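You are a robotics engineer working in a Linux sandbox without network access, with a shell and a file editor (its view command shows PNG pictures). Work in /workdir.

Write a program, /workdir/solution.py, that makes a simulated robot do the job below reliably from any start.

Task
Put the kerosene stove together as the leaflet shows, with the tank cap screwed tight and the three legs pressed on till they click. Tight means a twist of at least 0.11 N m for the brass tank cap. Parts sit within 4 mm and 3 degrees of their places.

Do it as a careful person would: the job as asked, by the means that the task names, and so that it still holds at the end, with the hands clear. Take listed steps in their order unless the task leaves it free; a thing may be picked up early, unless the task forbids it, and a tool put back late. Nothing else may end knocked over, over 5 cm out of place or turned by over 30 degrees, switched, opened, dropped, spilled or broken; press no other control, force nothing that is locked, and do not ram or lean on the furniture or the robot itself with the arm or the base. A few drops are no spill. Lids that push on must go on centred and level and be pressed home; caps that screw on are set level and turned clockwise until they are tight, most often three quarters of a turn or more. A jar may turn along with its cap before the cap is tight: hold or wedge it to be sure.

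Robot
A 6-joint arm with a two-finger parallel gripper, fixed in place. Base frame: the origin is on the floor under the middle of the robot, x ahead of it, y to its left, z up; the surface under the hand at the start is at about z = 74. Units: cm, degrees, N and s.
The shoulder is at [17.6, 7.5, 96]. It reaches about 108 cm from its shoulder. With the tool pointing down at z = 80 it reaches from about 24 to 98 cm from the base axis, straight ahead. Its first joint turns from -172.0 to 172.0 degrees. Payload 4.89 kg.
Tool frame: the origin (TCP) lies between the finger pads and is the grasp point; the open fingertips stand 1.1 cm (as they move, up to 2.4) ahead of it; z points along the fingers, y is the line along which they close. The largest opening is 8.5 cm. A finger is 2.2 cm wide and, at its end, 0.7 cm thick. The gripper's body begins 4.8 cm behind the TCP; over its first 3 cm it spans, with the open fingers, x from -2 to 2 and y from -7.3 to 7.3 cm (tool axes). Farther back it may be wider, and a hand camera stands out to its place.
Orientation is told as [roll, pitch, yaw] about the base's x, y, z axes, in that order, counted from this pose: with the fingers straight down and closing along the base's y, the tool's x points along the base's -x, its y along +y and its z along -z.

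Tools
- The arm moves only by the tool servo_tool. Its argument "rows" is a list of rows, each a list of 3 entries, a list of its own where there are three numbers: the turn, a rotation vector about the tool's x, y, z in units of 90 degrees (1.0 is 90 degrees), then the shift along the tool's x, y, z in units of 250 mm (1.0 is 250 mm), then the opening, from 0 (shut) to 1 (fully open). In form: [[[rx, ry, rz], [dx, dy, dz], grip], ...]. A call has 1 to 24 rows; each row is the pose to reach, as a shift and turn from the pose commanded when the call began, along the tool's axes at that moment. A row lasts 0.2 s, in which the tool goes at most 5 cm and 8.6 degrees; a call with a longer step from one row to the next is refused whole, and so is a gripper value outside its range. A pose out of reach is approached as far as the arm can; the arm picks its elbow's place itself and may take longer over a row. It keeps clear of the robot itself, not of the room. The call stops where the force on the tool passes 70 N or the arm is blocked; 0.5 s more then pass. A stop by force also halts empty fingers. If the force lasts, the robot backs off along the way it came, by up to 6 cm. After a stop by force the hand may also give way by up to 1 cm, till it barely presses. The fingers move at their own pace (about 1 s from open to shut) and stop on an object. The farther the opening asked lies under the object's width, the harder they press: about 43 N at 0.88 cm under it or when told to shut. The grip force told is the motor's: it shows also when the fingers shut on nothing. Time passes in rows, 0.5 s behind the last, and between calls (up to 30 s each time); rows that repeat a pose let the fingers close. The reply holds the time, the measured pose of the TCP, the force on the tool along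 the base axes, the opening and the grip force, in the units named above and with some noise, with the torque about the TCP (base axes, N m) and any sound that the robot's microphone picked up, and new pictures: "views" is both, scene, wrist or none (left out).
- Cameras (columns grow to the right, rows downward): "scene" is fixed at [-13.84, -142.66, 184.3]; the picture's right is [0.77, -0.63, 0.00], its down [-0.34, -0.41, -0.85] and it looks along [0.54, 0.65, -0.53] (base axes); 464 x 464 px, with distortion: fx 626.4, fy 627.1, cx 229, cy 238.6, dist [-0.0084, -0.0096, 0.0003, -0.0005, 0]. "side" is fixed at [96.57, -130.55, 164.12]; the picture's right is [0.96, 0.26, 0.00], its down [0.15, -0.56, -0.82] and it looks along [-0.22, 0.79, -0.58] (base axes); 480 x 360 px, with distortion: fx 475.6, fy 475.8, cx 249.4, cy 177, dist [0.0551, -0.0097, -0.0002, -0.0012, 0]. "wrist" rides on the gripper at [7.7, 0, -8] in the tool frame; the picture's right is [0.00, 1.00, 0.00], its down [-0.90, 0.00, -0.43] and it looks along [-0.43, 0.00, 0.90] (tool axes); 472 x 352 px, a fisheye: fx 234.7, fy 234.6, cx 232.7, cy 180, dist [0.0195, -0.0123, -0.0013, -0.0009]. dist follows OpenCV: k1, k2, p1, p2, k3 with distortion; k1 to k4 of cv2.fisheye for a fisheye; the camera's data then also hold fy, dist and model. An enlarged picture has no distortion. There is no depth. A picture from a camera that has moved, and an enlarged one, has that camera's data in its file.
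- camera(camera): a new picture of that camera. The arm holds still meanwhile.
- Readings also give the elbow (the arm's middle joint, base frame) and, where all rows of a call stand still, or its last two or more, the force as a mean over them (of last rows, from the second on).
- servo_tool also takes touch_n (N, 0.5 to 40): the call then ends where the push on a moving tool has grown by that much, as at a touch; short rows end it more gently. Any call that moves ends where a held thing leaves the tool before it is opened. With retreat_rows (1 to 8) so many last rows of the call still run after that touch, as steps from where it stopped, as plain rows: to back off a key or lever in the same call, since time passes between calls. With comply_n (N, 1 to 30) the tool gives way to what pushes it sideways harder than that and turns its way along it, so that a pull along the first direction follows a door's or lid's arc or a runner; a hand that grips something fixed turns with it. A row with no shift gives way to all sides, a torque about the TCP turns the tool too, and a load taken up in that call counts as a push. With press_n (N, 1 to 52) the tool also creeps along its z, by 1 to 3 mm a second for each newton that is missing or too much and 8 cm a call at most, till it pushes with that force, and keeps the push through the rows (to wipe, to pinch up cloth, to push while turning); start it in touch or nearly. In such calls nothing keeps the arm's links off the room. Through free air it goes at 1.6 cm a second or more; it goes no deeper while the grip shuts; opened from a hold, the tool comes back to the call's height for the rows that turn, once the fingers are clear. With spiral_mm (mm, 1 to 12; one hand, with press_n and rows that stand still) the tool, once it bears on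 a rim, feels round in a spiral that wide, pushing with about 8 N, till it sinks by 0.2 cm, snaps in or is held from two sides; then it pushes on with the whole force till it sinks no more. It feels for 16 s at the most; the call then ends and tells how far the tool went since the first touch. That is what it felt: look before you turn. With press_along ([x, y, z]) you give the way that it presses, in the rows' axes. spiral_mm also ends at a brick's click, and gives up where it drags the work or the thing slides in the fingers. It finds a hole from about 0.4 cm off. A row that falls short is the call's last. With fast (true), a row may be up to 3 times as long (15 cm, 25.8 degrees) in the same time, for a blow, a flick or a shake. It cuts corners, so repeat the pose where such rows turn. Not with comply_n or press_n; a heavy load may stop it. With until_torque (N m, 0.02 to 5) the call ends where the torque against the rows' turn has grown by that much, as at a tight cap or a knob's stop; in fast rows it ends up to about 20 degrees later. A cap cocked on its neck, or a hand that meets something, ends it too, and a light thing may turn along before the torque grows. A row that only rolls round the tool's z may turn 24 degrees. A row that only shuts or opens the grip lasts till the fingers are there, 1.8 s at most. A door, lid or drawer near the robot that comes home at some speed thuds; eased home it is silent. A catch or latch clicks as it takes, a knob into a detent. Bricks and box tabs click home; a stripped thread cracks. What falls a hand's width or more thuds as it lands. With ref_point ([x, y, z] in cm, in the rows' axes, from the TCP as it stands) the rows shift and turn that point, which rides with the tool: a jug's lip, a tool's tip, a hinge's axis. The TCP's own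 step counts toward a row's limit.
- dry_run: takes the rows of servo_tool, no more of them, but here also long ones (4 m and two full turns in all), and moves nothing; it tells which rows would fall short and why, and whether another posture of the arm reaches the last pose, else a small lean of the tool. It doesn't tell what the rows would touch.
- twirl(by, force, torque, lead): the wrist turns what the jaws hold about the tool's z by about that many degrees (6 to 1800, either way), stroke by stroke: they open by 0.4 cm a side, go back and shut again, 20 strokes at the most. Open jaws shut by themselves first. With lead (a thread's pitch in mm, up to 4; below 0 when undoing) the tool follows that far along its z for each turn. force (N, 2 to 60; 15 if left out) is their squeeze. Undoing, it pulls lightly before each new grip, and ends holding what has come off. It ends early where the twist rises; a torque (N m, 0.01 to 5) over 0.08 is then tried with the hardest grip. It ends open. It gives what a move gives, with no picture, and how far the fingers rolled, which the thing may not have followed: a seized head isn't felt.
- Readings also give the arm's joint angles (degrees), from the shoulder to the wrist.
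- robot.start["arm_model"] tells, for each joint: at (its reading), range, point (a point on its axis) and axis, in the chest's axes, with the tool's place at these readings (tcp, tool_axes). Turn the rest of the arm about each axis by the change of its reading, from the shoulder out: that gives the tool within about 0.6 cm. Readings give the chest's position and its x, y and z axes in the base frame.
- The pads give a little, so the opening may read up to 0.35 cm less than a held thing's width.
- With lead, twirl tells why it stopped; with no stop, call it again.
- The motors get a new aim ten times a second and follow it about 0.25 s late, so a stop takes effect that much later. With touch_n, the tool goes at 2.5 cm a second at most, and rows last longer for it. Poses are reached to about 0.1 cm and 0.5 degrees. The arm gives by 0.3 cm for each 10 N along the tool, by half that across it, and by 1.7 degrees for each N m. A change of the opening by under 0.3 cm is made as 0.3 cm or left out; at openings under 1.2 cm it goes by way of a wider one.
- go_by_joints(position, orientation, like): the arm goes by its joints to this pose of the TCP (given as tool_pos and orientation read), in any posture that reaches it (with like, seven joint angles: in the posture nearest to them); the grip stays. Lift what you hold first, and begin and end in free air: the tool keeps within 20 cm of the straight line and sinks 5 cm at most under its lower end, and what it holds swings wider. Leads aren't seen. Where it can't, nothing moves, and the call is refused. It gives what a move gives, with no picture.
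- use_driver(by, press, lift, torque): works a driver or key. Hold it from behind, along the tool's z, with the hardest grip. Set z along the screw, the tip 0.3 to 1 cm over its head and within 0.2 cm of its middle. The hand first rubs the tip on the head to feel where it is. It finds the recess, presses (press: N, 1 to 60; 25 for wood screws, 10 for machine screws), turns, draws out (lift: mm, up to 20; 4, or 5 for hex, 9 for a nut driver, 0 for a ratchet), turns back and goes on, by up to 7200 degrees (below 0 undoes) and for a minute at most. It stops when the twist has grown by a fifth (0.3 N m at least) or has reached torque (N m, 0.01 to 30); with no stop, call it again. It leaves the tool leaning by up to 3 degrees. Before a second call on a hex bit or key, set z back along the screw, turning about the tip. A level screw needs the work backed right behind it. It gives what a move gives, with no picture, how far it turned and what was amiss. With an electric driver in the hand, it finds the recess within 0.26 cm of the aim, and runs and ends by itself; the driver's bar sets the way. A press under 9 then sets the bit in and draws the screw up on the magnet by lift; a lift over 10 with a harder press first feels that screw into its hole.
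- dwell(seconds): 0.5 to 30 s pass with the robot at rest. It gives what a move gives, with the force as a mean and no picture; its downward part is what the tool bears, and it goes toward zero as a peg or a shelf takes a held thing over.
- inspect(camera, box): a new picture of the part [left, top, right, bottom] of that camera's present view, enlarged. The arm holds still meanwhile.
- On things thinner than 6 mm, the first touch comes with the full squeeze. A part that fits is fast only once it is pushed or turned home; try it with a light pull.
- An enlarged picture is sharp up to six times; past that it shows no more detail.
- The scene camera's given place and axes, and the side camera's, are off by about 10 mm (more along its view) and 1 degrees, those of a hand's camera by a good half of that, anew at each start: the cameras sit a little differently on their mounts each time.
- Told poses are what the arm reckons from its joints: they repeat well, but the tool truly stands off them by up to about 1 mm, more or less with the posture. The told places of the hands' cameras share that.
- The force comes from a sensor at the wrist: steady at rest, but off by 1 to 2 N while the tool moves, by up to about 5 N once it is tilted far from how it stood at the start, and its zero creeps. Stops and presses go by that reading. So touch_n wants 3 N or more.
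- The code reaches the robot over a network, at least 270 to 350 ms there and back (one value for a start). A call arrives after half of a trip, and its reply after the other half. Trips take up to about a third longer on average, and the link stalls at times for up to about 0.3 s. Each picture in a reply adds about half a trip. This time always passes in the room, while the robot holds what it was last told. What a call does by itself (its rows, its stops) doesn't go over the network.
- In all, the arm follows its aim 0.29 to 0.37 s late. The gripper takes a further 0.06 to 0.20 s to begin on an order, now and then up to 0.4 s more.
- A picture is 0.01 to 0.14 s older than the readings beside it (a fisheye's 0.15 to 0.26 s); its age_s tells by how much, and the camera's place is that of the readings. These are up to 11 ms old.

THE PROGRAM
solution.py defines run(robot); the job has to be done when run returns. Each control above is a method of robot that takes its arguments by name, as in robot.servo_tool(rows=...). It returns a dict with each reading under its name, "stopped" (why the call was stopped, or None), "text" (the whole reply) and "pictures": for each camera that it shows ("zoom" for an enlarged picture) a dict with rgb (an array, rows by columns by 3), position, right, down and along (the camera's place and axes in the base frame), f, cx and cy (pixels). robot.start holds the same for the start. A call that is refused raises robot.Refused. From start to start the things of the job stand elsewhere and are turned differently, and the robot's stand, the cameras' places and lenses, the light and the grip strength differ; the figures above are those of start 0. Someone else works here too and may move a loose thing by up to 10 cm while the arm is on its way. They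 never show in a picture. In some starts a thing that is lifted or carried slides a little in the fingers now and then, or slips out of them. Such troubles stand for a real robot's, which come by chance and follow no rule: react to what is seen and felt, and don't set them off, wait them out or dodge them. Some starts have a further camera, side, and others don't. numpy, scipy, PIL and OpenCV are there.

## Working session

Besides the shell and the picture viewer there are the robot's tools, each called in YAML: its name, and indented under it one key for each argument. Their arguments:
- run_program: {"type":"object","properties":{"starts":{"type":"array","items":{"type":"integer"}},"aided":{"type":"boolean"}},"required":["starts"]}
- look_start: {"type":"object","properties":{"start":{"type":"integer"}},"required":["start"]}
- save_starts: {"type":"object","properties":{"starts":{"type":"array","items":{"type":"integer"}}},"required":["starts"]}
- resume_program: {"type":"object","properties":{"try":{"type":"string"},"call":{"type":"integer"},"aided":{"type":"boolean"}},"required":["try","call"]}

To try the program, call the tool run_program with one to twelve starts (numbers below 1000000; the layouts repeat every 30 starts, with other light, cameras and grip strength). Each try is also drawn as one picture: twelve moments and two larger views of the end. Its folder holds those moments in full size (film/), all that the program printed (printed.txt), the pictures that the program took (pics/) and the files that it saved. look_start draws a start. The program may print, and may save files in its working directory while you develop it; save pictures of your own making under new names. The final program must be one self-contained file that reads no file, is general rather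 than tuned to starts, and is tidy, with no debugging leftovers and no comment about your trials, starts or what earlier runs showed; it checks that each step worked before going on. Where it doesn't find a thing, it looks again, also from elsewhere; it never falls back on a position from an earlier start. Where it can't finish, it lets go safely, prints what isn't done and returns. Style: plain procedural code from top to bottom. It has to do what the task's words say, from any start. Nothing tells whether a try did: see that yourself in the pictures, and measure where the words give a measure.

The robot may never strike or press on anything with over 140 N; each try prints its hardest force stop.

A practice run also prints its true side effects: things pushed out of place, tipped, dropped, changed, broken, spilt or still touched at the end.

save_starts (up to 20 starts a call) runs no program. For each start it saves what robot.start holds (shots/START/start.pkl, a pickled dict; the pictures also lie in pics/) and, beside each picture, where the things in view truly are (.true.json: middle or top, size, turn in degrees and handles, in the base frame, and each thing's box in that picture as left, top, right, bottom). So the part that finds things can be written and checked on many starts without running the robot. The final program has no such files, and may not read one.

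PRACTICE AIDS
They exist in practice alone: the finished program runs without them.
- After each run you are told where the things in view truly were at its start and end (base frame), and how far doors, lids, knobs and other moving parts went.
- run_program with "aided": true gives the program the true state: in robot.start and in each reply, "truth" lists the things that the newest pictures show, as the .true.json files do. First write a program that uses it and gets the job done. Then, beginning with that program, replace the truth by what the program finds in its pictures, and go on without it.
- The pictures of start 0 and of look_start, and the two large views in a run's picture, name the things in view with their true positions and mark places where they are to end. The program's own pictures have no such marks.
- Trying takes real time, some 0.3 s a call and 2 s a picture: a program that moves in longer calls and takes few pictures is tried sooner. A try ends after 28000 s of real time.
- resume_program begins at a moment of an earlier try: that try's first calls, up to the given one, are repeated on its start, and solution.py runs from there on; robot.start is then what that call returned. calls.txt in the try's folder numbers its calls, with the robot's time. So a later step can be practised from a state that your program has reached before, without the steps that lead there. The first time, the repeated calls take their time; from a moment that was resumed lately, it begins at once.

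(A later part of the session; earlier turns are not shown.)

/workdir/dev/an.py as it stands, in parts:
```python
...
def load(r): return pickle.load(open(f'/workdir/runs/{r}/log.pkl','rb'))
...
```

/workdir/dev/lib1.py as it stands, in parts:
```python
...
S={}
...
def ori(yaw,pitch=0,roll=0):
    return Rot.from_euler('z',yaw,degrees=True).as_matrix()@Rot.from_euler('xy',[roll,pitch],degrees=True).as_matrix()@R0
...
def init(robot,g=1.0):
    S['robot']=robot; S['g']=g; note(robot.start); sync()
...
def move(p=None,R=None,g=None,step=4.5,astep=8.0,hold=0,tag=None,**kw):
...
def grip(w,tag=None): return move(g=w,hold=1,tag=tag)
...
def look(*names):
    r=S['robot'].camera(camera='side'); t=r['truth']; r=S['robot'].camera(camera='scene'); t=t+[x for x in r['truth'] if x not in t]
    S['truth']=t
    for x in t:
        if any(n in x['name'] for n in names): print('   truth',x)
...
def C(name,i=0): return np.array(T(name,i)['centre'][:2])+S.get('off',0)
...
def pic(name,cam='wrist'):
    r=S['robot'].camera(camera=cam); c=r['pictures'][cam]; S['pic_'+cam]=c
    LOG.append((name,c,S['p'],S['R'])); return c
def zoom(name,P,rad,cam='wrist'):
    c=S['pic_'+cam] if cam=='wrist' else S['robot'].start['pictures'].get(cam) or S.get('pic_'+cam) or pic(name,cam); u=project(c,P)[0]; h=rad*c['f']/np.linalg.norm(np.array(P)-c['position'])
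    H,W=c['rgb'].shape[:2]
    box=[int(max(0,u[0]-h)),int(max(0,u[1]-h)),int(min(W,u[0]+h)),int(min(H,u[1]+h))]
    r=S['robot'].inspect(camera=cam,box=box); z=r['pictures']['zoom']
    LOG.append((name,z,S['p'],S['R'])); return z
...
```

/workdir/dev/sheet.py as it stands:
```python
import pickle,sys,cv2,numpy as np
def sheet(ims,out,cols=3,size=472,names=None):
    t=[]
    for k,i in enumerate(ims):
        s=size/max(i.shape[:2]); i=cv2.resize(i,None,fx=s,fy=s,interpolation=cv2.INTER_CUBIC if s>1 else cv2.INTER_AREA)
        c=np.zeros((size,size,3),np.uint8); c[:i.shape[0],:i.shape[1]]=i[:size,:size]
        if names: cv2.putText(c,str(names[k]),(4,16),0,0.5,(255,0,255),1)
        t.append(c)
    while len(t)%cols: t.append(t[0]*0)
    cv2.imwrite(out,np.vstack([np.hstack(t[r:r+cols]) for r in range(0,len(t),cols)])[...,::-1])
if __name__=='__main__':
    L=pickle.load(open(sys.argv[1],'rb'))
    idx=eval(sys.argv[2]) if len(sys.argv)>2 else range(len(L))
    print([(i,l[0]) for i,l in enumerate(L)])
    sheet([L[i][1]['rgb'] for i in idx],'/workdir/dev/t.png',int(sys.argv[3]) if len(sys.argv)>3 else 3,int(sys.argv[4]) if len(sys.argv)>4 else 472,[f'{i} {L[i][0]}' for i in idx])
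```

resume_program:
  try: "014_start25"
  call: 274
  aided: true

```text
start 25: the program ran to its end; ended at 465 s after 46 calls; force stops 0; side effects: none; picture: runs/015_start25/film.png
truly, at the start (base frame, cm): stove tank middle [65.0, 5.0, 79.1], turned -90.0 degrees; narrow flame sleeve middle [44.4, -25.2, 77.3], turned 79.0 degrees; wide flame sleeve middle [47.5, -39.3, 78.1], turned -171.0 degrees; heat jacket middle [72.8, -44.4, 78.9], turned -8.0 degrees; flame spreader middle [40.3, -7.5, 75.1], turned 104.0 degrees; stove top ring middle [64.1, 37.4, 74.8], turned -82.0 degrees; pan support middle [74.0, -18.5, 75.6], turned -45.0 degrees; brass tank cap middle [45.2, 45.1, 74.7], turned 108.0 degrees; stove leg middle [43.2, 25.9, 82.6], turned -100.0 degrees; stove leg middle [42.2, 20.2, 82.6], turned -100.0 degrees; stove leg middle [41.2, 14.5, 82.6], turned -100.0 degrees; peg board middle [42.2, 20.2, 75.4], turned -100.0 degrees; stove leaflet middle [95.0, 0.7, 87.3], turned -90.0 degrees
truly, at the end (base frame, cm): stove tank middle [65.1, 4.8, 79.1], turned -92.0 degrees; narrow flame sleeve middle [65.2, 4.9, 86.7], turned 80.0 degrees; wide flame sleeve middle [65.2, 4.9, 87.5], turned -171.0 degrees; heat jacket middle [65.2, 4.9, 88.3], turned -8.0 degrees; flame spreader middle [65.1, 4.8, 90.5], turned 104.0 degrees; stove top ring middle [65.2, 4.9, 93.0], turned -92.0 degrees; pan support middle [65.3, 4.7, 94.1], turned -2.0 degrees; brass tank cap middle [54.8, 3.2, 81.2], turned -149.0 degrees; stove leg middle [75.9, 4.5, 86.2], turned -90.0 degrees; stove leg middle [60.0, 14.3, 86.2], turned -150.0 degrees; stove leg middle [59.5, -4.4, 86.2], turned -30.0 degrees; stove leaflet middle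 [95.0, 0.7, 87.3], turned -90.0 degrees; peg board middle [42.3, 20.3, 75.4], turned -100.0 degrees
, 'tilt': 0, 'foot_top_z': [98.5, 101.7]}
[0.1 0.2] 40.0
   truth {'name': 'pan support', 'centre': [65.2, 4.7, 100.2], 'size': [18.8, 18.8, 3.2], 'yaw': -2.0, 'tilt': 0, 'foot_top_z': [98.5, 101.8]}
   truth {'name': 'pan support', 'centre': [65.2, 4.7, 96.5], 'size': [18.8, 18.8, 3.2], 'yaw': -2.0, 'tilt': 0, 'foot_top_z': [94.8, 98.1]}
touch: t=453.5 p=[65.32, 4.72, 96.01] o=[0.2, 0.3, 42.9] F=[-0.8, -0.2, -1.9] T=[0.01, -0.15, 0.0] w=2.69 g=43.6 stopped in row 18: the force on the tool changed by as much as was asked; the commanded pose now lies on the row's line, as far along as the tool got {'stopped in row 18': "the force on the tool changed by as much as was asked; the commanded pose now lies on the row's line, as far along as the tool got"}
   truth {'name': 'stove tank', 'centre': [65.1, 4.8, 79.1], 'size': [25.0, 25.0, 10.2], 'yaw': -92.0, 'tilt': 0, 'foot_top_z': [74.0, 84.2]}
   truth {'name': 'stove top ring', 'centre': [65.2, 4.9, 93.1], 'size': [24.4, 24.4, 1.7], 'yaw': -92.0, 'tilt': 0, 'foot_top_z': [92.2, 93.9]}
   truth {'name': 'pan support', 'centre': [65.3, 4.7, 94.1], 'size': [18.8, 18.8, 3.2], 'yaw': -2.0, 'tilt': 0, 'foot_top_z': [92.5, 95.8]}
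   truth {'name': 'brass tank cap', 'centre': [54.8, 3.2, 81.2], 'size': [2.9, 2.9, 1.5], 'yaw': -149.0, 'tilt': 0, 'foot_top_z': [80.4, 81.9]}
there: t=456.1 p=[65.32, 4.72, 96.01] o=[0.2, 0.4, 42.9] F=[-0.8, 0.0, -1.7] T=[0.01, -0.14, -0.01] w=2.69 g=43.5 None {'mean force': [-0.81, -0.19, -1.73]}
open: t=457.8 p=[65.32, 4.72, 96.01] o=[0.2, 0.4, 42.9] F=[-0.9, -0.1, 0.3] T=[0.03, -0.14, 0.0] w=4.03 g=0.1 None {'mean force': [-0.99, -0.15, -0.14]}
   truth {'name': 'stove top ring', 'centre': [65.2, 4.9, 93.0], 'size': [24.4, 24.4, 1.7], 'yaw': -92.0, 'tilt': 0, 'foot_top_z': [92.2, 93.9]}
   truth {'name': 'pan support', 'centre': [65.3, 4.7, 94.1], 'size': [18.8, 18.8, 3.2], 'yaw': -2.0, 'tilt': 0, 'foot_top_z': [92.5, 95.7]}
   truth {'name': 'stove tank', 'centre': [65.1, 4.8, 79.1], 'size': [25.0, 25.0, 10.2], 'yaw': -92.0, 'tilt': 0, 'foot_top_z': [74.0, 84.2]}
   truth {'name': 'stove top ring', 'centre': [65.2, 4.9, 93.0], 'size': [24.4, 24.4, 1.7], 'yaw': -92.0, 'tilt': 0, 'foot_top_z': [92.2, 93.9]}
   truth {'name': 'pan support', 'centre': [65.3, 4.7, 94.1], 'size': [18.8, 18.8, 3.2], 'yaw': -2.0, 'tilt': 0, 'foot_top_z': [92.5, 95.7]}
   truth {'name': 'brass tank cap', 'centre': [54.8, 3.2, 81.2], 'size': [2.9, 2.9, 1.5], 'yaw': -149.0, 'tilt': 0, 'foot_top_z': [80.4, 81.9]}
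```

```bash
cd /workdir; cut -c1-260 runs/015_start25/printed.txt | head -20; python3 dev/sheet.py runs/015_start25/log.pkl "[0,1,2,3,4,6,7,9,10]" 3 472
```

```text
   truth {'name': 'stove tank', 'centre': [65.1, 4.8, 79.1], 'size': [25.0, 25.0, 10.2], 'yaw': -92.0, 'tilt': 0, 'foot_top_z': [74.0, 84.2]}
   truth {'name': 'stove top ring', 'centre': [65.2, 4.9, 93.1], 'size': [24.4, 24.4, 1.7], 'yaw': -92.0, 'tilt': 0, 'foot_top_z': [92.2, 93.9]}
   truth {'name': 'pan support', 'centre': [74.0, -18.5, 75.6], 'size': [18.8, 18.8, 3.2], 'yaw': -45.0, 'tilt': 0, 'foot_top_z': [74.0, 77.2]}
   truth {'name': 'brass tank cap', 'centre': [54.8, 3.2, 81.2], 'size': [2.9, 2.9, 1.5], 'yaw': -149.0, 'tilt': 0, 'foot_top_z': [80.4, 81.9]}
at pan: t=429.7 p=[74.16, -18.28, 77.43] o=[0.1, 0.3, 3.1] F=[-0.8, 0.0, 0.7] T=[0.0, -0.13, 0.0] w=4.48 g=0.1 None {}
grip: t=432.0 p=[74.16, -18.31, 77.47] o=[0.0, 0.3, 3.1] F=[-1.6, -0.3, 3.3] T=[0.02, -0.16, 0.02] w=2.69 g=43.7 None {'mean force': [-1.33, -0.21, 2.17]}
   truth {'name': 'pan support', 'centre': [74.2, -18.3, 75.6], 'size': [18.8, 18.8, 3.2], 'yaw': -42.0, 'tilt': 0, 'foot_top_z': [74.0, 77.2]}
lift: t=435.4 p=[74.2, -18.25, 80.01] o=[0.1, 0.3, 3.1] F=[-0.6, -0.3, -1.9] T=[0.03, -0.09, -0.01] w=2.69 g=43.7 None {}
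held: t=436.7 p=[74.2, -18.25, 80.0] o=[0.1, 0.3, 3.1] F=[-0.5, -0.2, -1.8] T=[0.01, -0.08, -0.01] w=2.69 g=44.0 None {'mean force': [-0.6, -0.33, -2.0]}
   truth {'name': 'pan support', 'centre': [74.2, -18.2, 78.1], 'size': [18.8, 18.8, 3.2], 'yaw': -42.0, 'tilt': 0, 'foot_top_z': [76.5, 79.7]}
held: t=440.7 p=[74.29, -18.23, 102.01] o=[0.1, 0.3, 3.1] F=[-1.0, -0.2, -2.0] T=[0.04, -0.16, -0.01] w=2.69 g=44.5 None {'mean force': [-1.09, -0.04, -2.24]}
   truth {'name': 'pan support', 'centre': [74.3, -18.2, 100.1], 'size': [18.8, 18.8, 3.2], 'yaw': -42.0, 'tilt': 0, 'foot_top_z': [98.5, 101.7]}
[0.1 0.2] 40.0
   truth {'name': 'pan support', 'centre': [65.2, 4.7, 100.2], 'size': [18.8, 18.8, 3.2], 'yaw': -2.0, 'tilt': 0, 'foot_top_z': [98.5, 101.8]}
   truth {'name': 'pan support', 'centre': [65.2, 4.7, 96.5], 'size': [18.8, 18.8, 3.2], 'yaw': -2.0, 'tilt': 0, 'foot_top_z': [94.8, 98.1]}
touch: t=453.5 p=[65.32, 4.72, 96.01] o=[0.2, 0.3, 42.9] F=[-0.8, -0.2, -1.9] T=[0.01, -0.15, 0.0] w=2.69 g=43.6 stopped in row 18: the force on the tool changed by as much as was asked; the commanded pose now lies on the row's line, as far along as the tool g
   truth {'name': 'stove tank', 'centre': [65.1, 4.8, 79.1], 'size': [25.0, 25.0, 10.2], 'yaw': -92.0, 'tilt': 0, 'foot_top_z': [74.0, 84.2]}
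   truth {'name': 'stove top ring', 'centre': [65.2, 4.9, 93.1], 'size': [24.4, 24.4, 1.7], 'yaw': -92.0, 'tilt': 0, 'foot_top_z': [92.2, 93.9]}
   truth {'name': 'pan support', 'centre': [65.3, 4.7, 94.1], 'size': [18.8, 18.8, 3.2], 'yaw': -2.0, 'tilt': 0, 'foot_top_z': [92.5, 95.8]}
   truth {'name': 'brass tank cap', 'centre': [54.8, 3.2, 81.2], 'size': [2.9, 2.9, 1.5], 'yaw': -149.0, 'tilt': 0, 'foot_top_z': [80.4, 81.9]}
[(0, 'pan'), (1, 'pan'), (2, 'pan'), (3, 'pan'), (4, 'pan'), (5, 's'), (6, 'pan'), (7, 'pan'), (8, 'pan on'), (9, 'pan on'), (10, 'pan')]
```

View /workdir/dev/t.png

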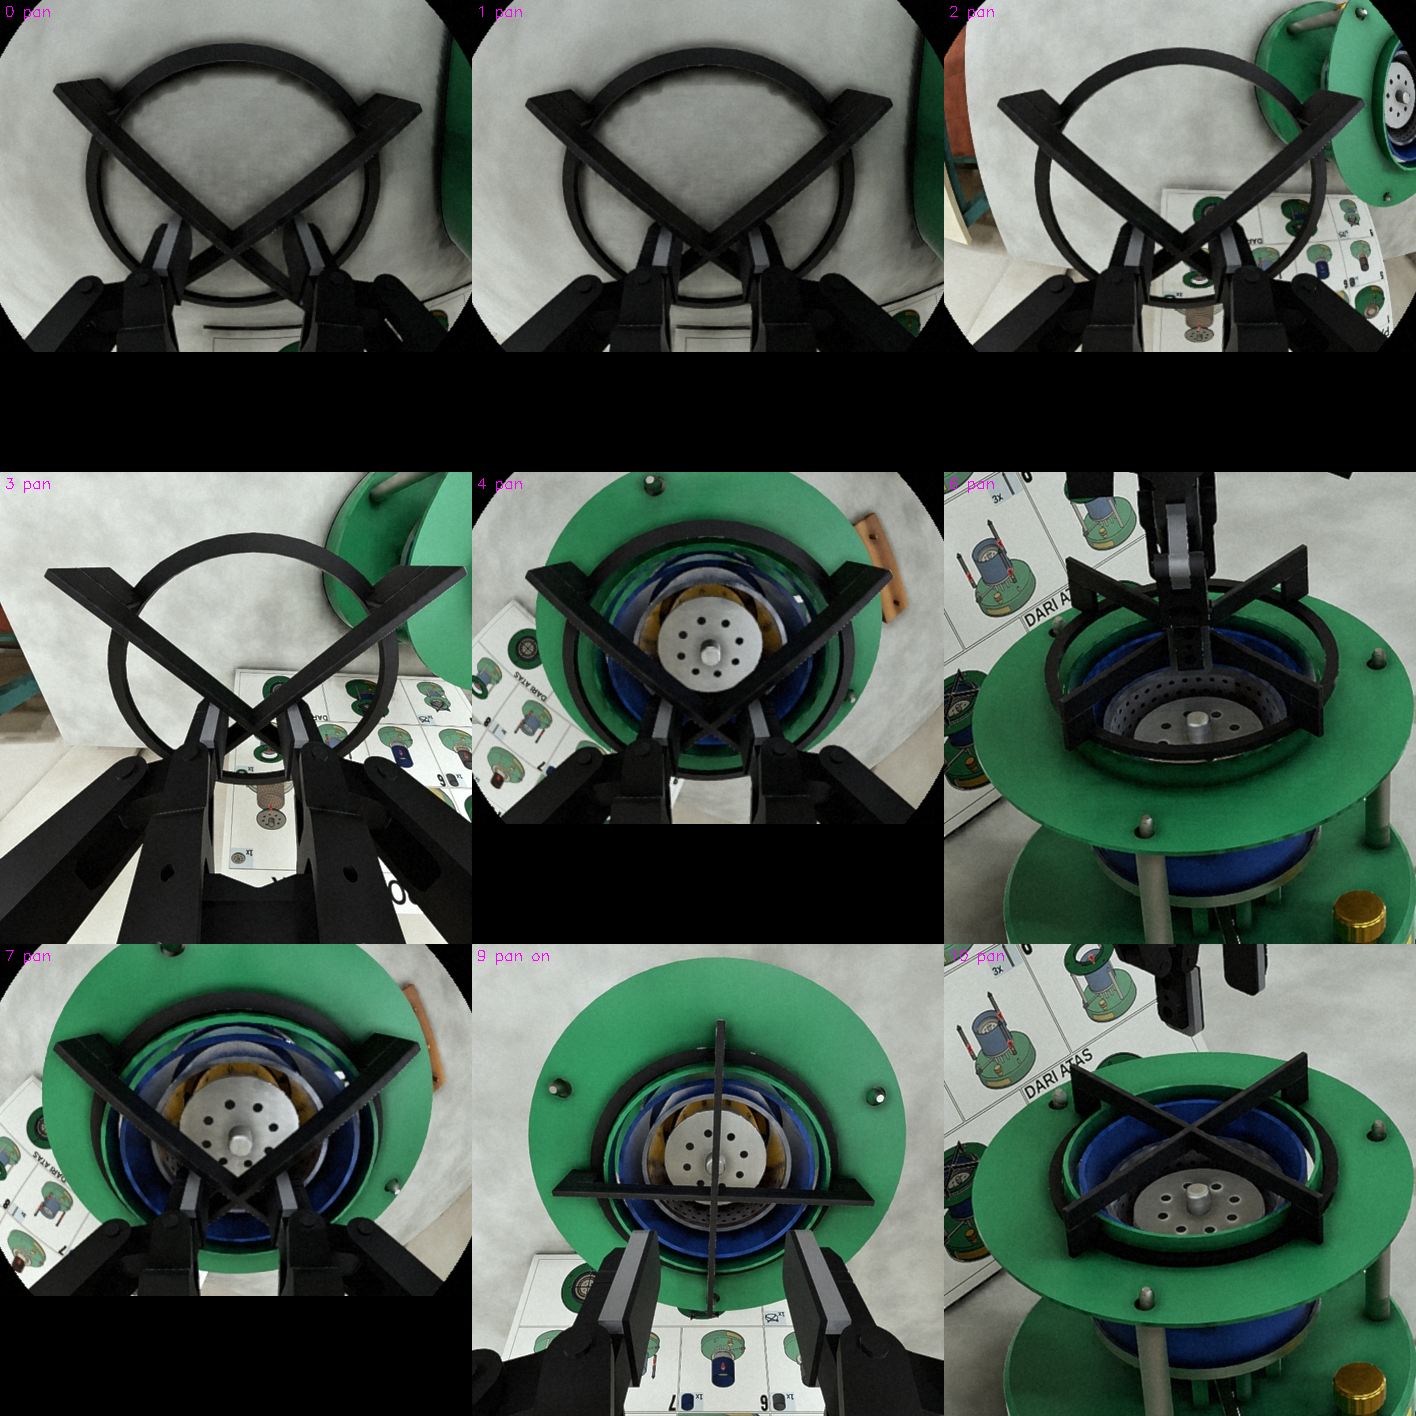

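```bash
cd /workdir; cat > /tmp/a.py <<'EOF'
import pickle,json,numpy as np
np.set_printoptions(suppress=True,legacy='1.25',linewidth=200)
s=pickle.load(open('shots/0/start.pkl','rb'))
print(s.keys()); print(json.dumps(s['arm_model']))
for k in range(30):
    s=pickle.load(open(f'shots/{k}/start.pkl','rb'))
    T={}
    for cam in s['pictures']:
        d=json.load(open(f'shots/{k}/pics/000_{cam}.true.json'))
        for v in d.values():
            if isinstance(v,list):
                for t in v: T[t['name']]=t
    j=s['arm_model']
    jj=j['joints'] if 'joints' in j else j
    far={n[:8]:round(float(np.hypot(*t['centre'][:2]))) for n,t in T.items() if n!='stove leaflet'}
    print(k,s['chest position'],list(s['pictures']),s['tool_pos'],sorted(far.items(),key=lambda x:-x[1])[:3], min(far.values()))
EOF
python3 /tmp/a.py
```

```text
dict_keys(['stopped', 'text', 'time', 'tool_pos', 'orientation', 'contact_force', 'wrist_torque', 'opening', 'finger_force', 'joint angles', 'elbow', 'chest position', 'chest axes', 'pictures', 'arm_model'])
{"at": [-57.21, 3.98, 0.0, 103.35, 107.31, 90.0, -57.25], "range": [[-170.0, 170.0], [-95.0, 112.0], [0.0, 0.0], [2.0, 164.0], [-66.0, 273.0], [-170.0, 170.0], [-175.0, 175.0]], "point": [[6.0, 0.0, 0.0], [17.6, 7.47, 0.0], [17.6, 7.47, 0.0], [8.19, -2.1, 42.4], [28.45, -33.56, 30.72], [39.13, -26.68, 30.72], [44.54, -35.09, 20.72]], "axis": [[0.0, 0.0, 1.0], [0.8406, 0.5416, 0.0], [0.0, 0.0, 0.0], [0.8406, 0.5416, 0.0], [-0.8406, -0.5416, 0.0], [-0.5416, 0.8407, 0.0004], [-0.0002, 0.0004, -1.0]], "slides": [false, false, false, false, false, false, false], "tcp": [44.54, -35.08, 6.51], "tool_axes": [[-1.0, -0.0008, 0.0002], [-0.0008, 1.0, 0.0004], [-0.0002, 0.0004, -1.0]]}
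0 [-0.01, 0.01, 96.01] ['scene', 'wrist', 'side'] [44.55, -35.09, 102.5] [('heat jac', 110), ('wide fla', 93), ('pan supp', 88)] 53
1 [0.01, 0.0, 96.0] ['scene', 'wrist', 'side'] [42.91, -18.35, 105.0] [('heat jac', 95), ('stove to', 83), ('pan supp', 82)] 50
2 [0.0, 0.0, 96.0] ['scene', 'wrist', 'side'] [44.47, -2.93, 99.99] [('heat jac', 112), ('wide fla', 92), ('pan supp', 88)] 55
3 [-0.0, -0.03, 96.03] ['scene', 'wrist', 'side'] [56.01, 3.94, 101.5] [('heat jac', 96), ('stove to', 90), ('pan supp', 87)] 49
4 [0.01, -0.0, 96.02] ['scene', 'wrist', 'side'] [46.49, 24.26, 103.06] [('heat jac', 94), ('stove to', 85), ('pan supp', 84)] 46
5 [0.0, -0.01, 96.0] ['scene', 'wrist', 'side'] [61.18, -5.78, 107.67] [('heat jac', 111), ('stove to', 90), ('pan supp', 87)] 59
6 [0.01, -0.02, 95.99] ['scene', 'wrist', 'side'] [54.85, -11.61, 109.09] [('heat jac', 93), ('brass ta', 82), ('pan supp', 79)] 49
7 [-0.01, -0.01, 96.0] ['scene', 'wrist', 'side'] [28.09, -46.56, 107.15] [('heat jac', 99), ('pan supp', 81), ('wide fla', 79)] 46
8 [-0.02, -0.0, 96.0] ['scene', 'wrist', 'side'] [56.27, -12.35, 107.62] [('heat jac', 103), ('pan supp', 84), ('wide fla', 83)] 40
9 [0.02, -0.01, 96.0] ['scene', 'wrist', 'side'] [53.58, 1.66, 108.3] [('heat jac', 92), ('stove to', 85), ('pan supp', 84)] 54
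10 [-0.02, 0.01, 96.0] ['scene', 'wrist', 'side'] [39.9, 33.18, 106.6] [('heat jac', 100), ('stove to', 85), ('brass ta', 82)] 43
11 [0.02, 0.0, 95.99] ['scene', 'wrist', 'side'] [51.57, -24.3, 107.67] [('heat jac', 94), ('pan supp', 86), ('stove to', 80)] 47
12 [0.0, 0.02, 96.0] ['scene', 'wrist', 'side'] [52.64, 20.77, 102.22] [('heat jac', 84), ('stove to', 84), ('pan supp', 76)] 38
13 [-0.01, 0.0, 96.01] ['scene', 'wrist', 'side'] [54.71, 12.2, 106.19] [('heat jac', 97), ('pan supp', 86), ('stove to', 81)] 45
14 [-0.02, -0.01, 96.0] ['scene', 'wrist', 'side'] [45.55, 24.19, 106.43] [('heat jac', 94), ('stove to', 82), ('wide fla', 81)] 45
15 [-0.0, -0.01, 95.99] ['scene', 'wrist', 'side'] [55.96, 3.25, 106.84] [('heat jac', 103), ('stove to', 88), ('pan supp', 87)] 59
16 [0.0, 0.0, 96.0] ['scene', 'wrist', 'side'] [53.53, 18.14, 110.16] [('heat jac', 96), ('stove to', 91), ('wide fla', 85)] 46
17 [-0.0, -0.0, 96.01] ['scene', 'wrist', 'side'] [55.66, 6.13, 102.77] [('heat jac', 85), ('stove to', 83), ('pan supp', 81)] 51
18 [-0.0, -0.0, 96.0] ['scene', 'wrist', 'side'] [38.0, -42.24, 108.11] [('heat jac', 103), ('wide fla', 89), ('pan supp', 81)] 39
19 [0.01, -0.0, 96.0] ['scene', 'wrist', 'side'] [54.74, 0.16, 101.36] [('heat jac', 94), ('stove to', 88), ('pan supp', 80)] 42
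20 [0.0, -0.01, 96.0] ['scene', 'wrist', 'side'] [38.89, -23.99, 104.49] [('heat jac', 92), ('stove to', 85), ('pan supp', 82)] 50
21 [0.0, -0.0, 96.01] ['scene', 'wrist', 'side'] [52.38, -13.73, 109.86] [('stove to', 97), ('heat jac', 95), ('brass ta', 83)] 50
22 [-0.01, 0.01, 95.99] ['scene', 'wrist', 'side'] [62.16, 6.33, 106.76] [('heat jac', 104), ('wide fla', 85), ('pan supp', 84)] 50
23 [-0.01, -0.0, 96.0] ['scene', 'wrist', 'side'] [56.33, -7.15, 103.1] [('heat jac', 96), ('stove to', 89), ('brass ta', 83)] 48
24 [0.0, 0.01, 96.02] ['scene', 'wrist', 'side'] [51.75, -2.42, 100.59] [('heat jac', 105), ('pan supp', 84), ('wide fla', 82)] 43
25 [-0.0, 0.01, 95.99] ['scene', 'wrist', 'side'] [55.75, 5.83, 103.32] [('heat jac', 85), ('pan supp', 76), ('stove to', 74)] 41
26 [-0.01, -0.02, 96.0] ['scene', 'wrist', 'side'] [42.67, -37.66, 100.14] [('heat jac', 108), ('stove to', 90), ('pan supp', 86)] 52
27 [-0.01, -0.01, 95.99] ['scene', 'wrist', 'side'] [55.98, 2.93, 102.48] [('heat jac', 90), ('stove to', 82), ('pan supp', 82)] 50
28 [-0.0, -0.01, 96.01] ['scene', 'wrist', 'side'] [51.01, -11.94, 107.82] [('heat jac', 102), ('stove to', 84), ('pan supp', 84)] 41
29 [-0.02, 0.01, 96.01] ['scene', 'wrist', 'side'] [47.57, 20.18, 105.65] [('heat jac', 90), ('brass ta', 82), ('stove to', 80)] 40
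```

View /workdir/dev/all_wrist.png

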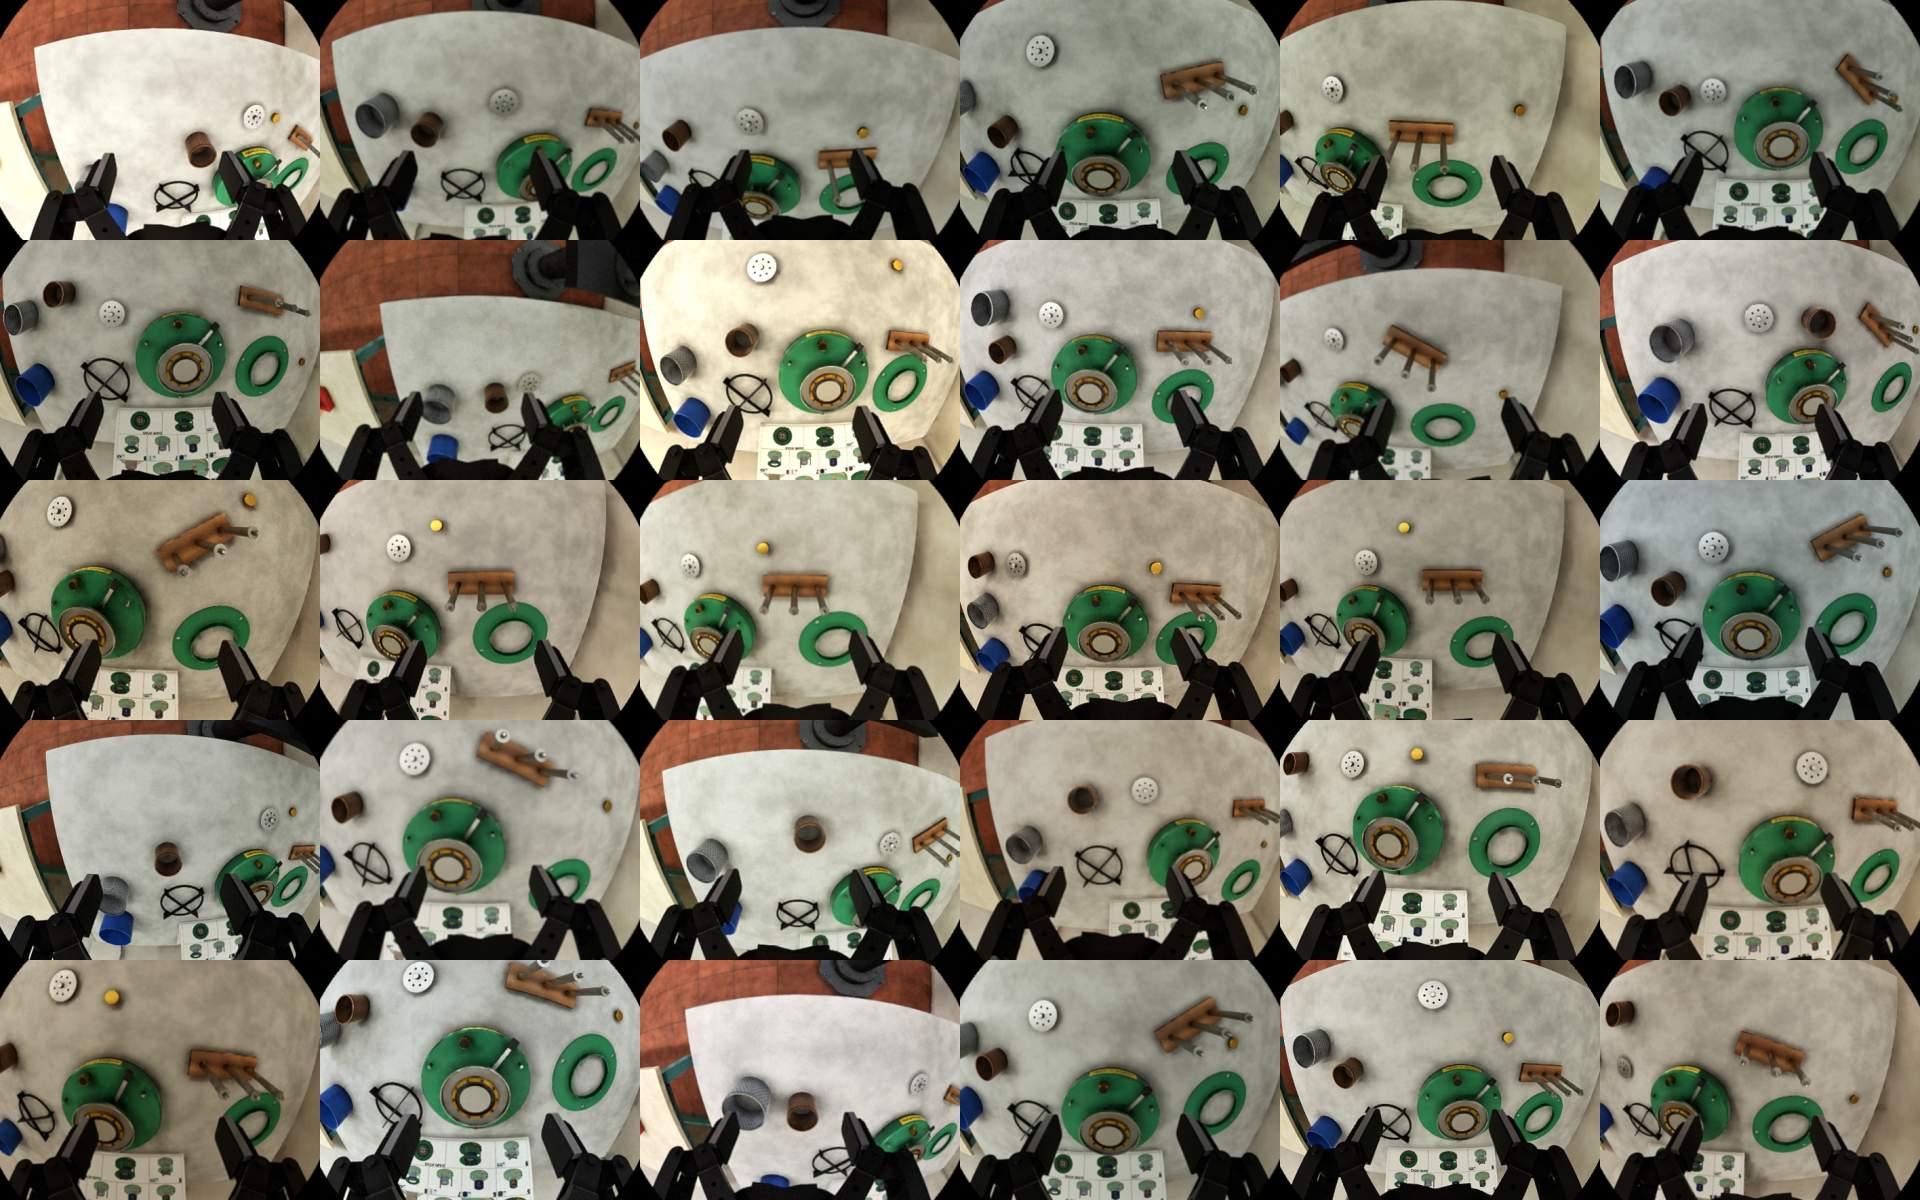

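```bash
cd /workdir; cat > dev/lay.py <<'EOF'
import pickle,json,numpy as np
def layout(k):
    s=pickle.load(open(f'/workdir/shots/{k}/start.pkl','rb')); T=[]
    for cam in s['pictures']:
        d=json.load(open(f'/workdir/shots/{k}/pics/000_{cam}.true.json'))
        for v in d.values():
            if isinstance(v,list):
                for t in v:
                    if not any(t['name']==u['name'] and t['centre']==u['centre'] for u in T): T.append(t)
    return T
EOF
cat > /tmp/a.py <<'EOF'
import sys; sys.path.insert(0,'/workdir/dev')
from lay import *
from scipy.spatial.transform import Rotation as Rot
np.set_printoptions(suppress=True,legacy='1.25',linewidth=200)
def stretch(p,z):
    W=p-24.2*z-[6,0,96]; a=np.arctan2(W[1],W[0])-np.arcsin(13.4/np.hypot(*W[:2]))
    n=np.array([-np.sin(a),np.cos(a),0]); k=np.cross(z,n); k/=np.linalg.norm(k)
    if k@[np.cos(a),np.sin(a),0]<0: k=-k
    return np.linalg.norm(W-13.4*n-10*k)
D=lambda a:np.array([np.cos(a),np.sin(a),0])
for k in range(30):
    T=layout(k); g=lambda n:[np.array(t['centre']) for t in T if t['name']==n]
    tank=[t for t in T if t['name']=='stove tank'][0]; tc=np.array(tank['centre']); neck=tc+10.4*D(np.radians(tank['yaw']+280))
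    legs=g('stove leg'); md=lambda p:round(min(np.hypot(*(p-l)[:2]) for l in legs),1)
    j=g('heat jacket')[0]; az=np.arctan2(j[1],j[0]-6); best=None
    for th in range(0,70,2):
        for psi in range(-90,91,10):
            n=D(az+np.pi+np.radians(psi)); t=np.array([-n[1],n[0],0]); t=t if t@D(az)>0 else -t
            z=np.sin(np.radians(th))*t-np.array([0,0,np.cos(np.radians(th))]); p=np.r_[j[:2],82.4]+6.14*n-2.43*z
            s=max(stretch(p,z),stretch(p+[0,0,4],z))
            if s<80.8 and (best is None or s<best[2]): best=(th,psi,round(s,1))
        if best: break
    print(k,'jacket',round(np.hypot(j[0]-6,j[1]),1),best,'| legs to neck',md(neck),'cap',md(g('brass tank cap')[0]),'tank',md(tc),'ring',md(g('stove top ring')[0]),'spr',md(g('flame spreader')[0]),'nar',md(g('narrow flame sleeve')[0]),'pan-tank',round(np.hypot(*(g('pan support')[0]-tc)[:2]),1),'ring-tank',round(np.hypot(*(g('stove top ring')[0]-tc)[:2]),1),'cap-tank',round(np.hypot(*(g('brass tank cap')[0]-tc)[:2]),1),'spr-tank',round(np.hypot(*(g('flame spreader')[0]-tc)[:2]),1))
EOF
python3 /tmp/a.py
```

```text
0 jacket 104.6 (30, -60, 80.4) | legs to neck 21.2 cap 15.0 tank 24.6 ring 20.0 spr 23.2 nar 38.4 pan-tank 26.0 ring-tank 31.7 cap-tank 23.0 spr-tank 23.1
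1 jacket 89.5 (0, 0, 74.2) | legs to neck 21.4 cap 16.8 tank 25.5 ring 24.3 spr 29.9 nar 49.8 pan-tank 25.2 ring-tank 32.1 cap-tank 48.7 spr-tank 24.3
2 jacket 107.3 (38, -60, 80.7) | legs to neck 21.9 cap 8.7 tank 22.8 ring 18.7 spr 23.5 nar 44.8 pan-tank 23.4 ring-tank 32.2 cap-tank 34.6 spr-tank 22.0
3 jacket 90.9 (0, 0, 75.6) | legs to neck 21.1 cap 16.3 tank 26.0 ring 32.0 spr 31.9 nar 46.8 pan-tank 26.8 ring-tank 33.4 cap-tank 43.8 spr-tank 31.2
4 jacket 89.5 (0, 0, 74.2) | legs to neck 20.6 cap 21.8 tank 22.0 ring 21.7 spr 22.4 nar 45.6 pan-tank 25.2 ring-tank 34.0 cap-tank 54.0 spr-tank 24.2
5 jacket 105.3 (32, -60, 80.5) | legs to neck 22.8 cap 12.5 tank 27.2 ring 21.8 spr 38.3 nar 49.0 pan-tank 25.2 ring-tank 34.6 cap-tank 42.9 spr-tank 21.6
6 jacket 88.4 (0, 0, 73.1) | legs to neck 22.3 cap 29.1 tank 26.3 ring 22.5 spr 38.6 nar 52.6 pan-tank 25.2 ring-tank 32.0 cap-tank 52.2 spr-tank 22.6
7 jacket 94.5 (0, 0, 79.2) | legs to neck 23.6 cap 18.2 tank 28.3 ring 26.3 spr 38.8 nar 50.1 pan-tank 25.2 ring-tank 31.0 cap-tank 50.4 spr-tank 26.5
8 jacket 97.9 (10, 40, 80.8) | legs to neck 23.5 cap 21.9 tank 24.1 ring 16.8 spr 42.1 nar 43.2 pan-tank 25.2 ring-tank 30.8 cap-tank 37.6 spr-tank 32.9
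9 jacket 87.0 (0, 0, 71.8) | legs to neck 22.4 cap 8.7 tank 23.4 ring 21.8 spr 32.9 nar 49.9 pan-tank 25.2 ring-tank 32.8 cap-tank 35.6 spr-tank 21.7
10 jacket 94.3 (0, 0, 79.0) | legs to neck 24.0 cap 26.0 tank 30.8 ring 28.4 spr 20.2 nar 45.9 pan-tank 25.5 ring-tank 30.1 cap-tank 49.3 spr-tank 27.3
11 jacket 89.4 (0, 0, 74.2) | legs to neck 23.8 cap 17.1 tank 29.6 ring 25.7 spr 32.5 nar 18.0 pan-tank 25.2 ring-tank 42.0 cap-tank 49.8 spr-tank 25.2
12 jacket 78.6 (0, 0, 63.5) | legs to neck 21.2 cap 10.9 tank 23.9 ring 27.6 spr 29.2 nar 52.7 pan-tank 25.9 ring-tank 33.3 cap-tank 46.2 spr-tank 27.7
13 jacket 92.4 (0, 0, 77.1) | legs to neck 19.3 cap 15.7 tank 23.7 ring 18.4 spr 18.9 nar 51.9 pan-tank 28.2 ring-tank 34.6 cap-tank 32.4 spr-tank 24.7
14 jacket 89.1 (0, 0, 73.9) | legs to neck 21.3 cap 10.3 tank 24.0 ring 21.8 spr 26.3 nar 46.9 pan-tank 28.8 ring-tank 38.8 cap-tank 29.9 spr-tank 22.3
15 jacket 98.0 (12, 40, 80.3) | legs to neck 23.5 cap 10.9 tank 24.1 ring 18.6 spr 49.2 nar 62.2 pan-tank 25.2 ring-tank 30.1 cap-tank 22.3 spr-tank 32.9
16 jacket 91.3 (0, 0, 76.1) | legs to neck 22.8 cap 16.4 tank 24.1 ring 25.4 spr 20.0 nar 56.4 pan-tank 25.9 ring-tank 39.7 cap-tank 31.1 spr-tank 19.5
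17 jacket 79.7 (0, 0, 64.6) | legs to neck 21.6 cap 17.0 tank 26.2 ring 27.5 spr 26.6 nar 40.0 pan-tank 25.2 ring-tank 31.1 cap-tank 43.4 spr-tank 20.6
18 jacket 98.1 (12, -40, 80.3) | legs to neck 23.5 cap 17.9 tank 24.1 ring 19.8 spr 22.7 nar 51.4 pan-tank 25.2 ring-tank 31.9 cap-tank 29.4 spr-tank 23.2
19 jacket 89.2 (0, 0, 74.0) | legs to neck 17.7 cap 24.3 tank 25.3 ring 39.1 spr 17.3 nar 39.1 pan-tank 29.8 ring-tank 38.8 cap-tank 45.4 spr-tank 23.6
20 jacket 86.8 (0, 0, 71.6) | legs to neck 21.0 cap 18.0 tank 26.4 ring 33.7 spr 12.4 nar 37.5 pan-tank 25.2 ring-tank 34.0 cap-tank 41.7 spr-tank 20.6
21 jacket 89.4 (0, 0, 74.2) | legs to neck 22.3 cap 18.4 tank 26.2 ring 35.6 spr 34.2 nar 50.6 pan-tank 28.7 ring-tank 40.1 cap-tank 41.4 spr-tank 24.9
22 jacket 98.8 (14, 50, 80.4) | legs to neck 25.6 cap 18.1 tank 27.9 ring 21.0 spr 35.7 nar 57.3 pan-tank 25.2 ring-tank 32.8 cap-tank 21.1 spr-tank 23.1
23 jacket 90.8 (0, 0, 75.5) | legs to neck 21.7 cap 25.0 tank 25.1 ring 25.9 spr 17.7 nar 42.2 pan-tank 26.5 ring-tank 37.7 cap-tank 20.2 spr-tank 24.5
24 jacket 99.9 (16, 50, 80.8) | legs to neck 24.2 cap 23.6 tank 24.0 ring 21.2 spr 35.8 nar 53.8 pan-tank 29.5 ring-tank 42.0 cap-tank 25.5 spr-tank 31.3
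25 jacket 80.2 (0, 0, 65.1) | legs to neck 17.7 cap 19.3 tank 25.6 ring 23.9 spr 22.0 nar 39.8 pan-tank 25.2 ring-tank 32.4 cap-tank 44.7 spr-tank 27.7
26 jacket 102.7 (24, -60, 80.6) | legs to neck 22.7 cap 16.9 tank 27.1 ring 25.6 spr 20.3 nar 55.1 pan-tank 25.3 ring-tank 34.1 cap-tank 47.2 spr-tank 23.2
27 jacket 84.7 (0, 0, 69.6) | legs to neck 17.9 cap 11.3 tank 24.4 ring 28.0 spr 29.5 nar 45.9 pan-tank 25.0 ring-tank 33.3 cap-tank 38.4 spr-tank 29.6
28 jacket 97.1 (8, 30, 80.6) | legs to neck 23.5 cap 13.7 tank 24.1 ring 19.2 spr 36.0 nar 54.4 pan-tank 25.2 ring-tank 34.4 cap-tank 24.3 spr-tank 32.0
29 jacket 85.5 (0, 0, 70.3) | legs to neck 21.2 cap 26.0 tank 25.1 ring 23.1 spr 42.8 nar 39.5 pan-tank 25.2 ring-tank 32.3 cap-tank 52.0 spr-tank 27.5
```

```bash
cd /workdir; cat > dev/e11.py <<'EOF'
def main(robot):
    init(robot,1.0); S['off']=np.array([0.0,0.0])
    look()
    # hand shape
    for yaw,g in ((0,8.5),(90,8.5),(-90,2),(0,2)):
        move([55,-20,105],ori(yaw),g,hold=1); zoom(f'hand{yaw}',[55,-20,113],17,'side'); zoom(f'hand{yaw}',[55,-20,113],17,'scene')
    # small steps
    move([66,0,100],ori(0))
    for ax in (1,0):
        for d in (0.05,0.05,0.05,0.05,-0.05,-0.05,-0.05,-0.05,-0.05,0.1,0.1,-0.1,-0.1,0,0):
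            p=S['cp'].copy(); p[ax]+=d; r=move(p); print(ax,d,np.round(S['p']-S['cp'],2),r['orientation'])
    for d in (-1,-1,-1,1,1,-1,-.2,-.2,-.2):
        p=S['cp'].copy(); p[2]+=d; r=move(p); print(2,d,np.round(S['p']-S['cp'],2),r['orientation'])
    for d in (-1,-1,1,1,-1):
        p=S['cp'].copy(); p[2]+=d; r=move(p,step=0.2,touch_n=4); print('slow',d,np.round(S['p']-S['cp'],2),r['orientation'])
    j=C('heat jacket'); az=np.degrees(np.arctan2(j[1],j[0]-6))
    n=np.r_[D(az+180-60),0]; t=np.array([-n[1],n[0],0]); t=t if t[:2]@D(az)>0 else -t
    th=np.radians(40); z=np.sin(th)*t-np.array([0,0,np.cos(th)]); x=-np.cos(th)*t-np.array([0,0,np.sin(th)]); R=np.c_[x,np.cross(z,x),z]
    p=np.r_[j,82.6]+6.14*n-2.43*z
    move(np.r_[(p-12*z)[:2],102],R,2.5,tag='far'); pic('far'); move(p-7*z,tag='near'); pic('near'); zoom('near',np.r_[j,82],9)
    move(p,step=0.4,touch_n=4,tag='at'); pic('at'); grip(0,'grip'); look('jacket'); pic('held'); zoom('held',np.r_[j,84],17,'side')
    move(p+[0,0,2],tag='lift'); look('jacket')
    q=p-np.r_[D(az)*18,0]; move(q+[0,0,2],tag='back'); look('jacket'); move(q-[0,0,.5],step=0.2,touch_n=3,tag='down'); grip(2.5); move(S['cp']-7*z); look('jacket')
EOF
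cat dev/lib1.py dev/e11.py > solution.py
```

```text
(no output)
```

run_program:
  starts: [2]
  aided: true

```text
start 2: the program ran to its end; ended at 112 s after 82 calls; force stops 0; side effects: none; picture: runs/016_start2/film.png
truly, at the start (base frame, cm): stove tank middle [75.0, -15.0, 79.1], turned -90.0 degrees; narrow flame sleeve middle [55.9, -38.9, 77.3], turned -143.0 degrees; wide flame sleeve middle [70.3, -59.4, 78.1], turned 152.0 degrees; heat jacket middle [92.0, -64.2, 78.9], turned 176.0 degrees; flame spreader middle [53.0, -15.5, 75.1], turned 10.0 degrees; stove top ring middle [82.6, 16.3, 74.8], turned -75.0 degrees; pan support middle [79.9, -37.9, 75.6], turned -67.0 degrees; brass tank cap middle [55.7, 13.7, 74.7], turned -110.0 degrees; stove leg middle [63.9, 16.7, 82.6], turned -88.0 degrees; stove leg middle [64.1, 10.9, 82.6], turned -88.0 degrees; stove leg middle [64.3, 5.1, 82.6], turned -88.0 degrees; peg board middle [64.1, 10.9, 75.4], turned -88.0 degrees
truly, at the end (base frame, cm): stove tank middle [75.0, -15.0, 79.1], turned -90.0 degrees; narrow flame sleeve middle [55.9, -38.9, 77.3], turned -143.0 degrees; wide flame sleeve middle [70.3, -59.4, 78.1], turned 152.0 degrees; heat jacket middle [94.7, -70.6, 78.9], turned 176.0 degrees; flame spreader middle [53.0, -15.5, 75.1], turned 10.0 degrees; stove top ring middle [82.6, 16.3, 74.8], turned -75.0 degrees; pan support middle [79.9, -37.9, 75.6], turned -67.0 degrees; brass tank cap middle [55.7, 13.7, 74.7], turned -110.0 degrees; stove leg middle [63.9, 16.7, 82.6], turned -88.0 degrees; stove leg middle [64.1, 10.9, 82.6], turned -88.0 degrees; stove leg middle [64.3, 5.1, 82.6], turned -88.0 degrees
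02  0.01 -0.01] [0.1, 0.1, 0.2]
0 -0.05 [ 0.03  0.01 -0.01] [0.1, 0.1, 0.2]
0 -0.05 [ 0.08  0.01 -0.01] [0.1, 0.1, 0.2]
0 -0.05 [0.03 0.07 0.  ] [0.1, 0.1, 0.2]
0 -0.05 [ 0.02 -0.01  0.01] [0.1, 0.1, 0.2]
0 -0.05 [0.01 0.07 0.  ] [0.1, 0.1, 0.2]
0 0.1 [-0.02 -0.02 -0.02] [0.1, 0.1, 0.2]
0 0.1 [ 0.01 -0.   -0.02] [0.1, 0.1, 0.2]
0 -0.1 [0.07 0.09 0.01] [0.1, 0.1, 0.2]
0 -0.1 [0.03 0.05 0.03] [0.1, 0.1, 0.2]
0 0 [0.03 0.05 0.01] [0.1, 0.1, 0.2]
0 0 [0.03 0.05 0.01] [0.1, 0.1, 0.2]
2 -1 [ 0.01  0.06 -0.01] [0.1, 0.1, 0.2]
2 -1 [0.   0.05 0.02] [0.1, 0.1, 0.2]
2 -1 [0.03 0.02 0.  ] [0.1, 0.1, 0.2]
2 1 [ 0.02  0.04 -0.03] [0.1, 0.1, 0.2]
2 1 [ 0.01  0.07 -0.02] [0.1, 0.1, 0.2]
2 -1 [0.01 0.06 0.02] [0.1, 0.1, 0.2]
2 -0.2 [0.   0.04 0.03] [0.1, 0.1, 0.2]
2 -0.2 [0.01 0.05 0.06] [0.1, 0.1, 0.2]
2 -0.2 [0.02 0.05 0.04] [0.1, 0.1, 0.2]
slow -1 [ 0.04 -0.02 -0.02] [0.1, 0.1, 0.2]
slow -1 [ 0.02  0.03 -0.04] [0.1, 0.1, 0.2]
slow 1 [0.   0.06 0.  ] [0.1, 0.1, 0.2]
slow 1 [0.01 0.03 0.01] [0.1, 0.1, 0.2]
slow -1 [0.   0.05 0.02] [0.1, 0.1, 0.2]
far: t=84.9 p=[83.58, -56.89, 101.99] o=[0.0, -39.7, -6.6] F=[-0.6, -0.2, 1.4] T=[0.05, 0.08, 0.02] w=2.48 g=0.0 None {}
near: t=87.9 p=[86.71, -57.31, 89.81] o=[0.0, -39.7, -6.6] F=[-0.1, -0.1, 1.2] T=[0.05, 0.1, 0.02] w=2.48 g=0.1 None {}
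at: t=93.6 p=[91.15, -57.93, 84.49] o=[0.0, -39.7, -6.6] F=[0.4, 0.5, 1.6] T=[-0.02, 0.2, -0.05] w=2.48 g=0.1 None {}
grip: t=95.9 p=[91.23, -57.86, 84.47] o=[0.0, -39.7, -6.6] F=[-0.4, 0.4, 1.8] T=[-0.02, 0.13, -0.03] w=0.0 g=47.8 None {'mean force': [-0.3, 0.29, 1.7]}
   truth {'name': 'heat jacket', 'centre': [94.7, -70.6, 78.9], 'size': [12.6, 12.6, 9.8], 'yaw': 176.0, 'tilt': 0, 'foot_top_z': [74.0, 83.8]}
lift: t=99.3 p=[91.22, -57.87, 86.49] o=[0.0, -39.7, -6.6] F=[-0.3, -0.3, 1.3] T=[0.07, 0.1, 0.01] w=0.0 g=47.7 None {}
   truth {'name': 'heat jacket', 'centre': [94.7, -70.6, 78.9], 'size': [12.6, 12.6, 9.8], 'yaw': 176.0, 'tilt': 0, 'foot_top_z': [74.0, 83.8]}
back: t=102.4 p=[76.74, -47.07, 86.45] o=[-0.1, -39.9, -6.6] F=[-0.4, -0.2, 0.9] T=[0.06, 0.05, 0.02] w=0.0 g=48.1 None {}
   truth {'name': 'heat jacket', 'centre': [94.7, -70.6, 78.9], 'size': [12.6, 12.6, 9.8], 'yaw': 176.0, 'tilt': 0, 'foot_top_z': [74.0, 83.8]}
down: t=107.1 p=[76.76, -47.09, 83.97] o=[0.0, -39.8, -6.6] F=[-0.3, 0.0, 1.9] T=[0.05, 0.15, 0.02] w=0.0 g=48.5 None {}
   truth {'name': 'heat jacket', 'centre': [94.7, -70.6, 78.9], 'size': [12.6, 12.6, 9.8], 'yaw': 176.0, 'tilt': 0, 'foot_top_z': [74.0, 83.8]}
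```

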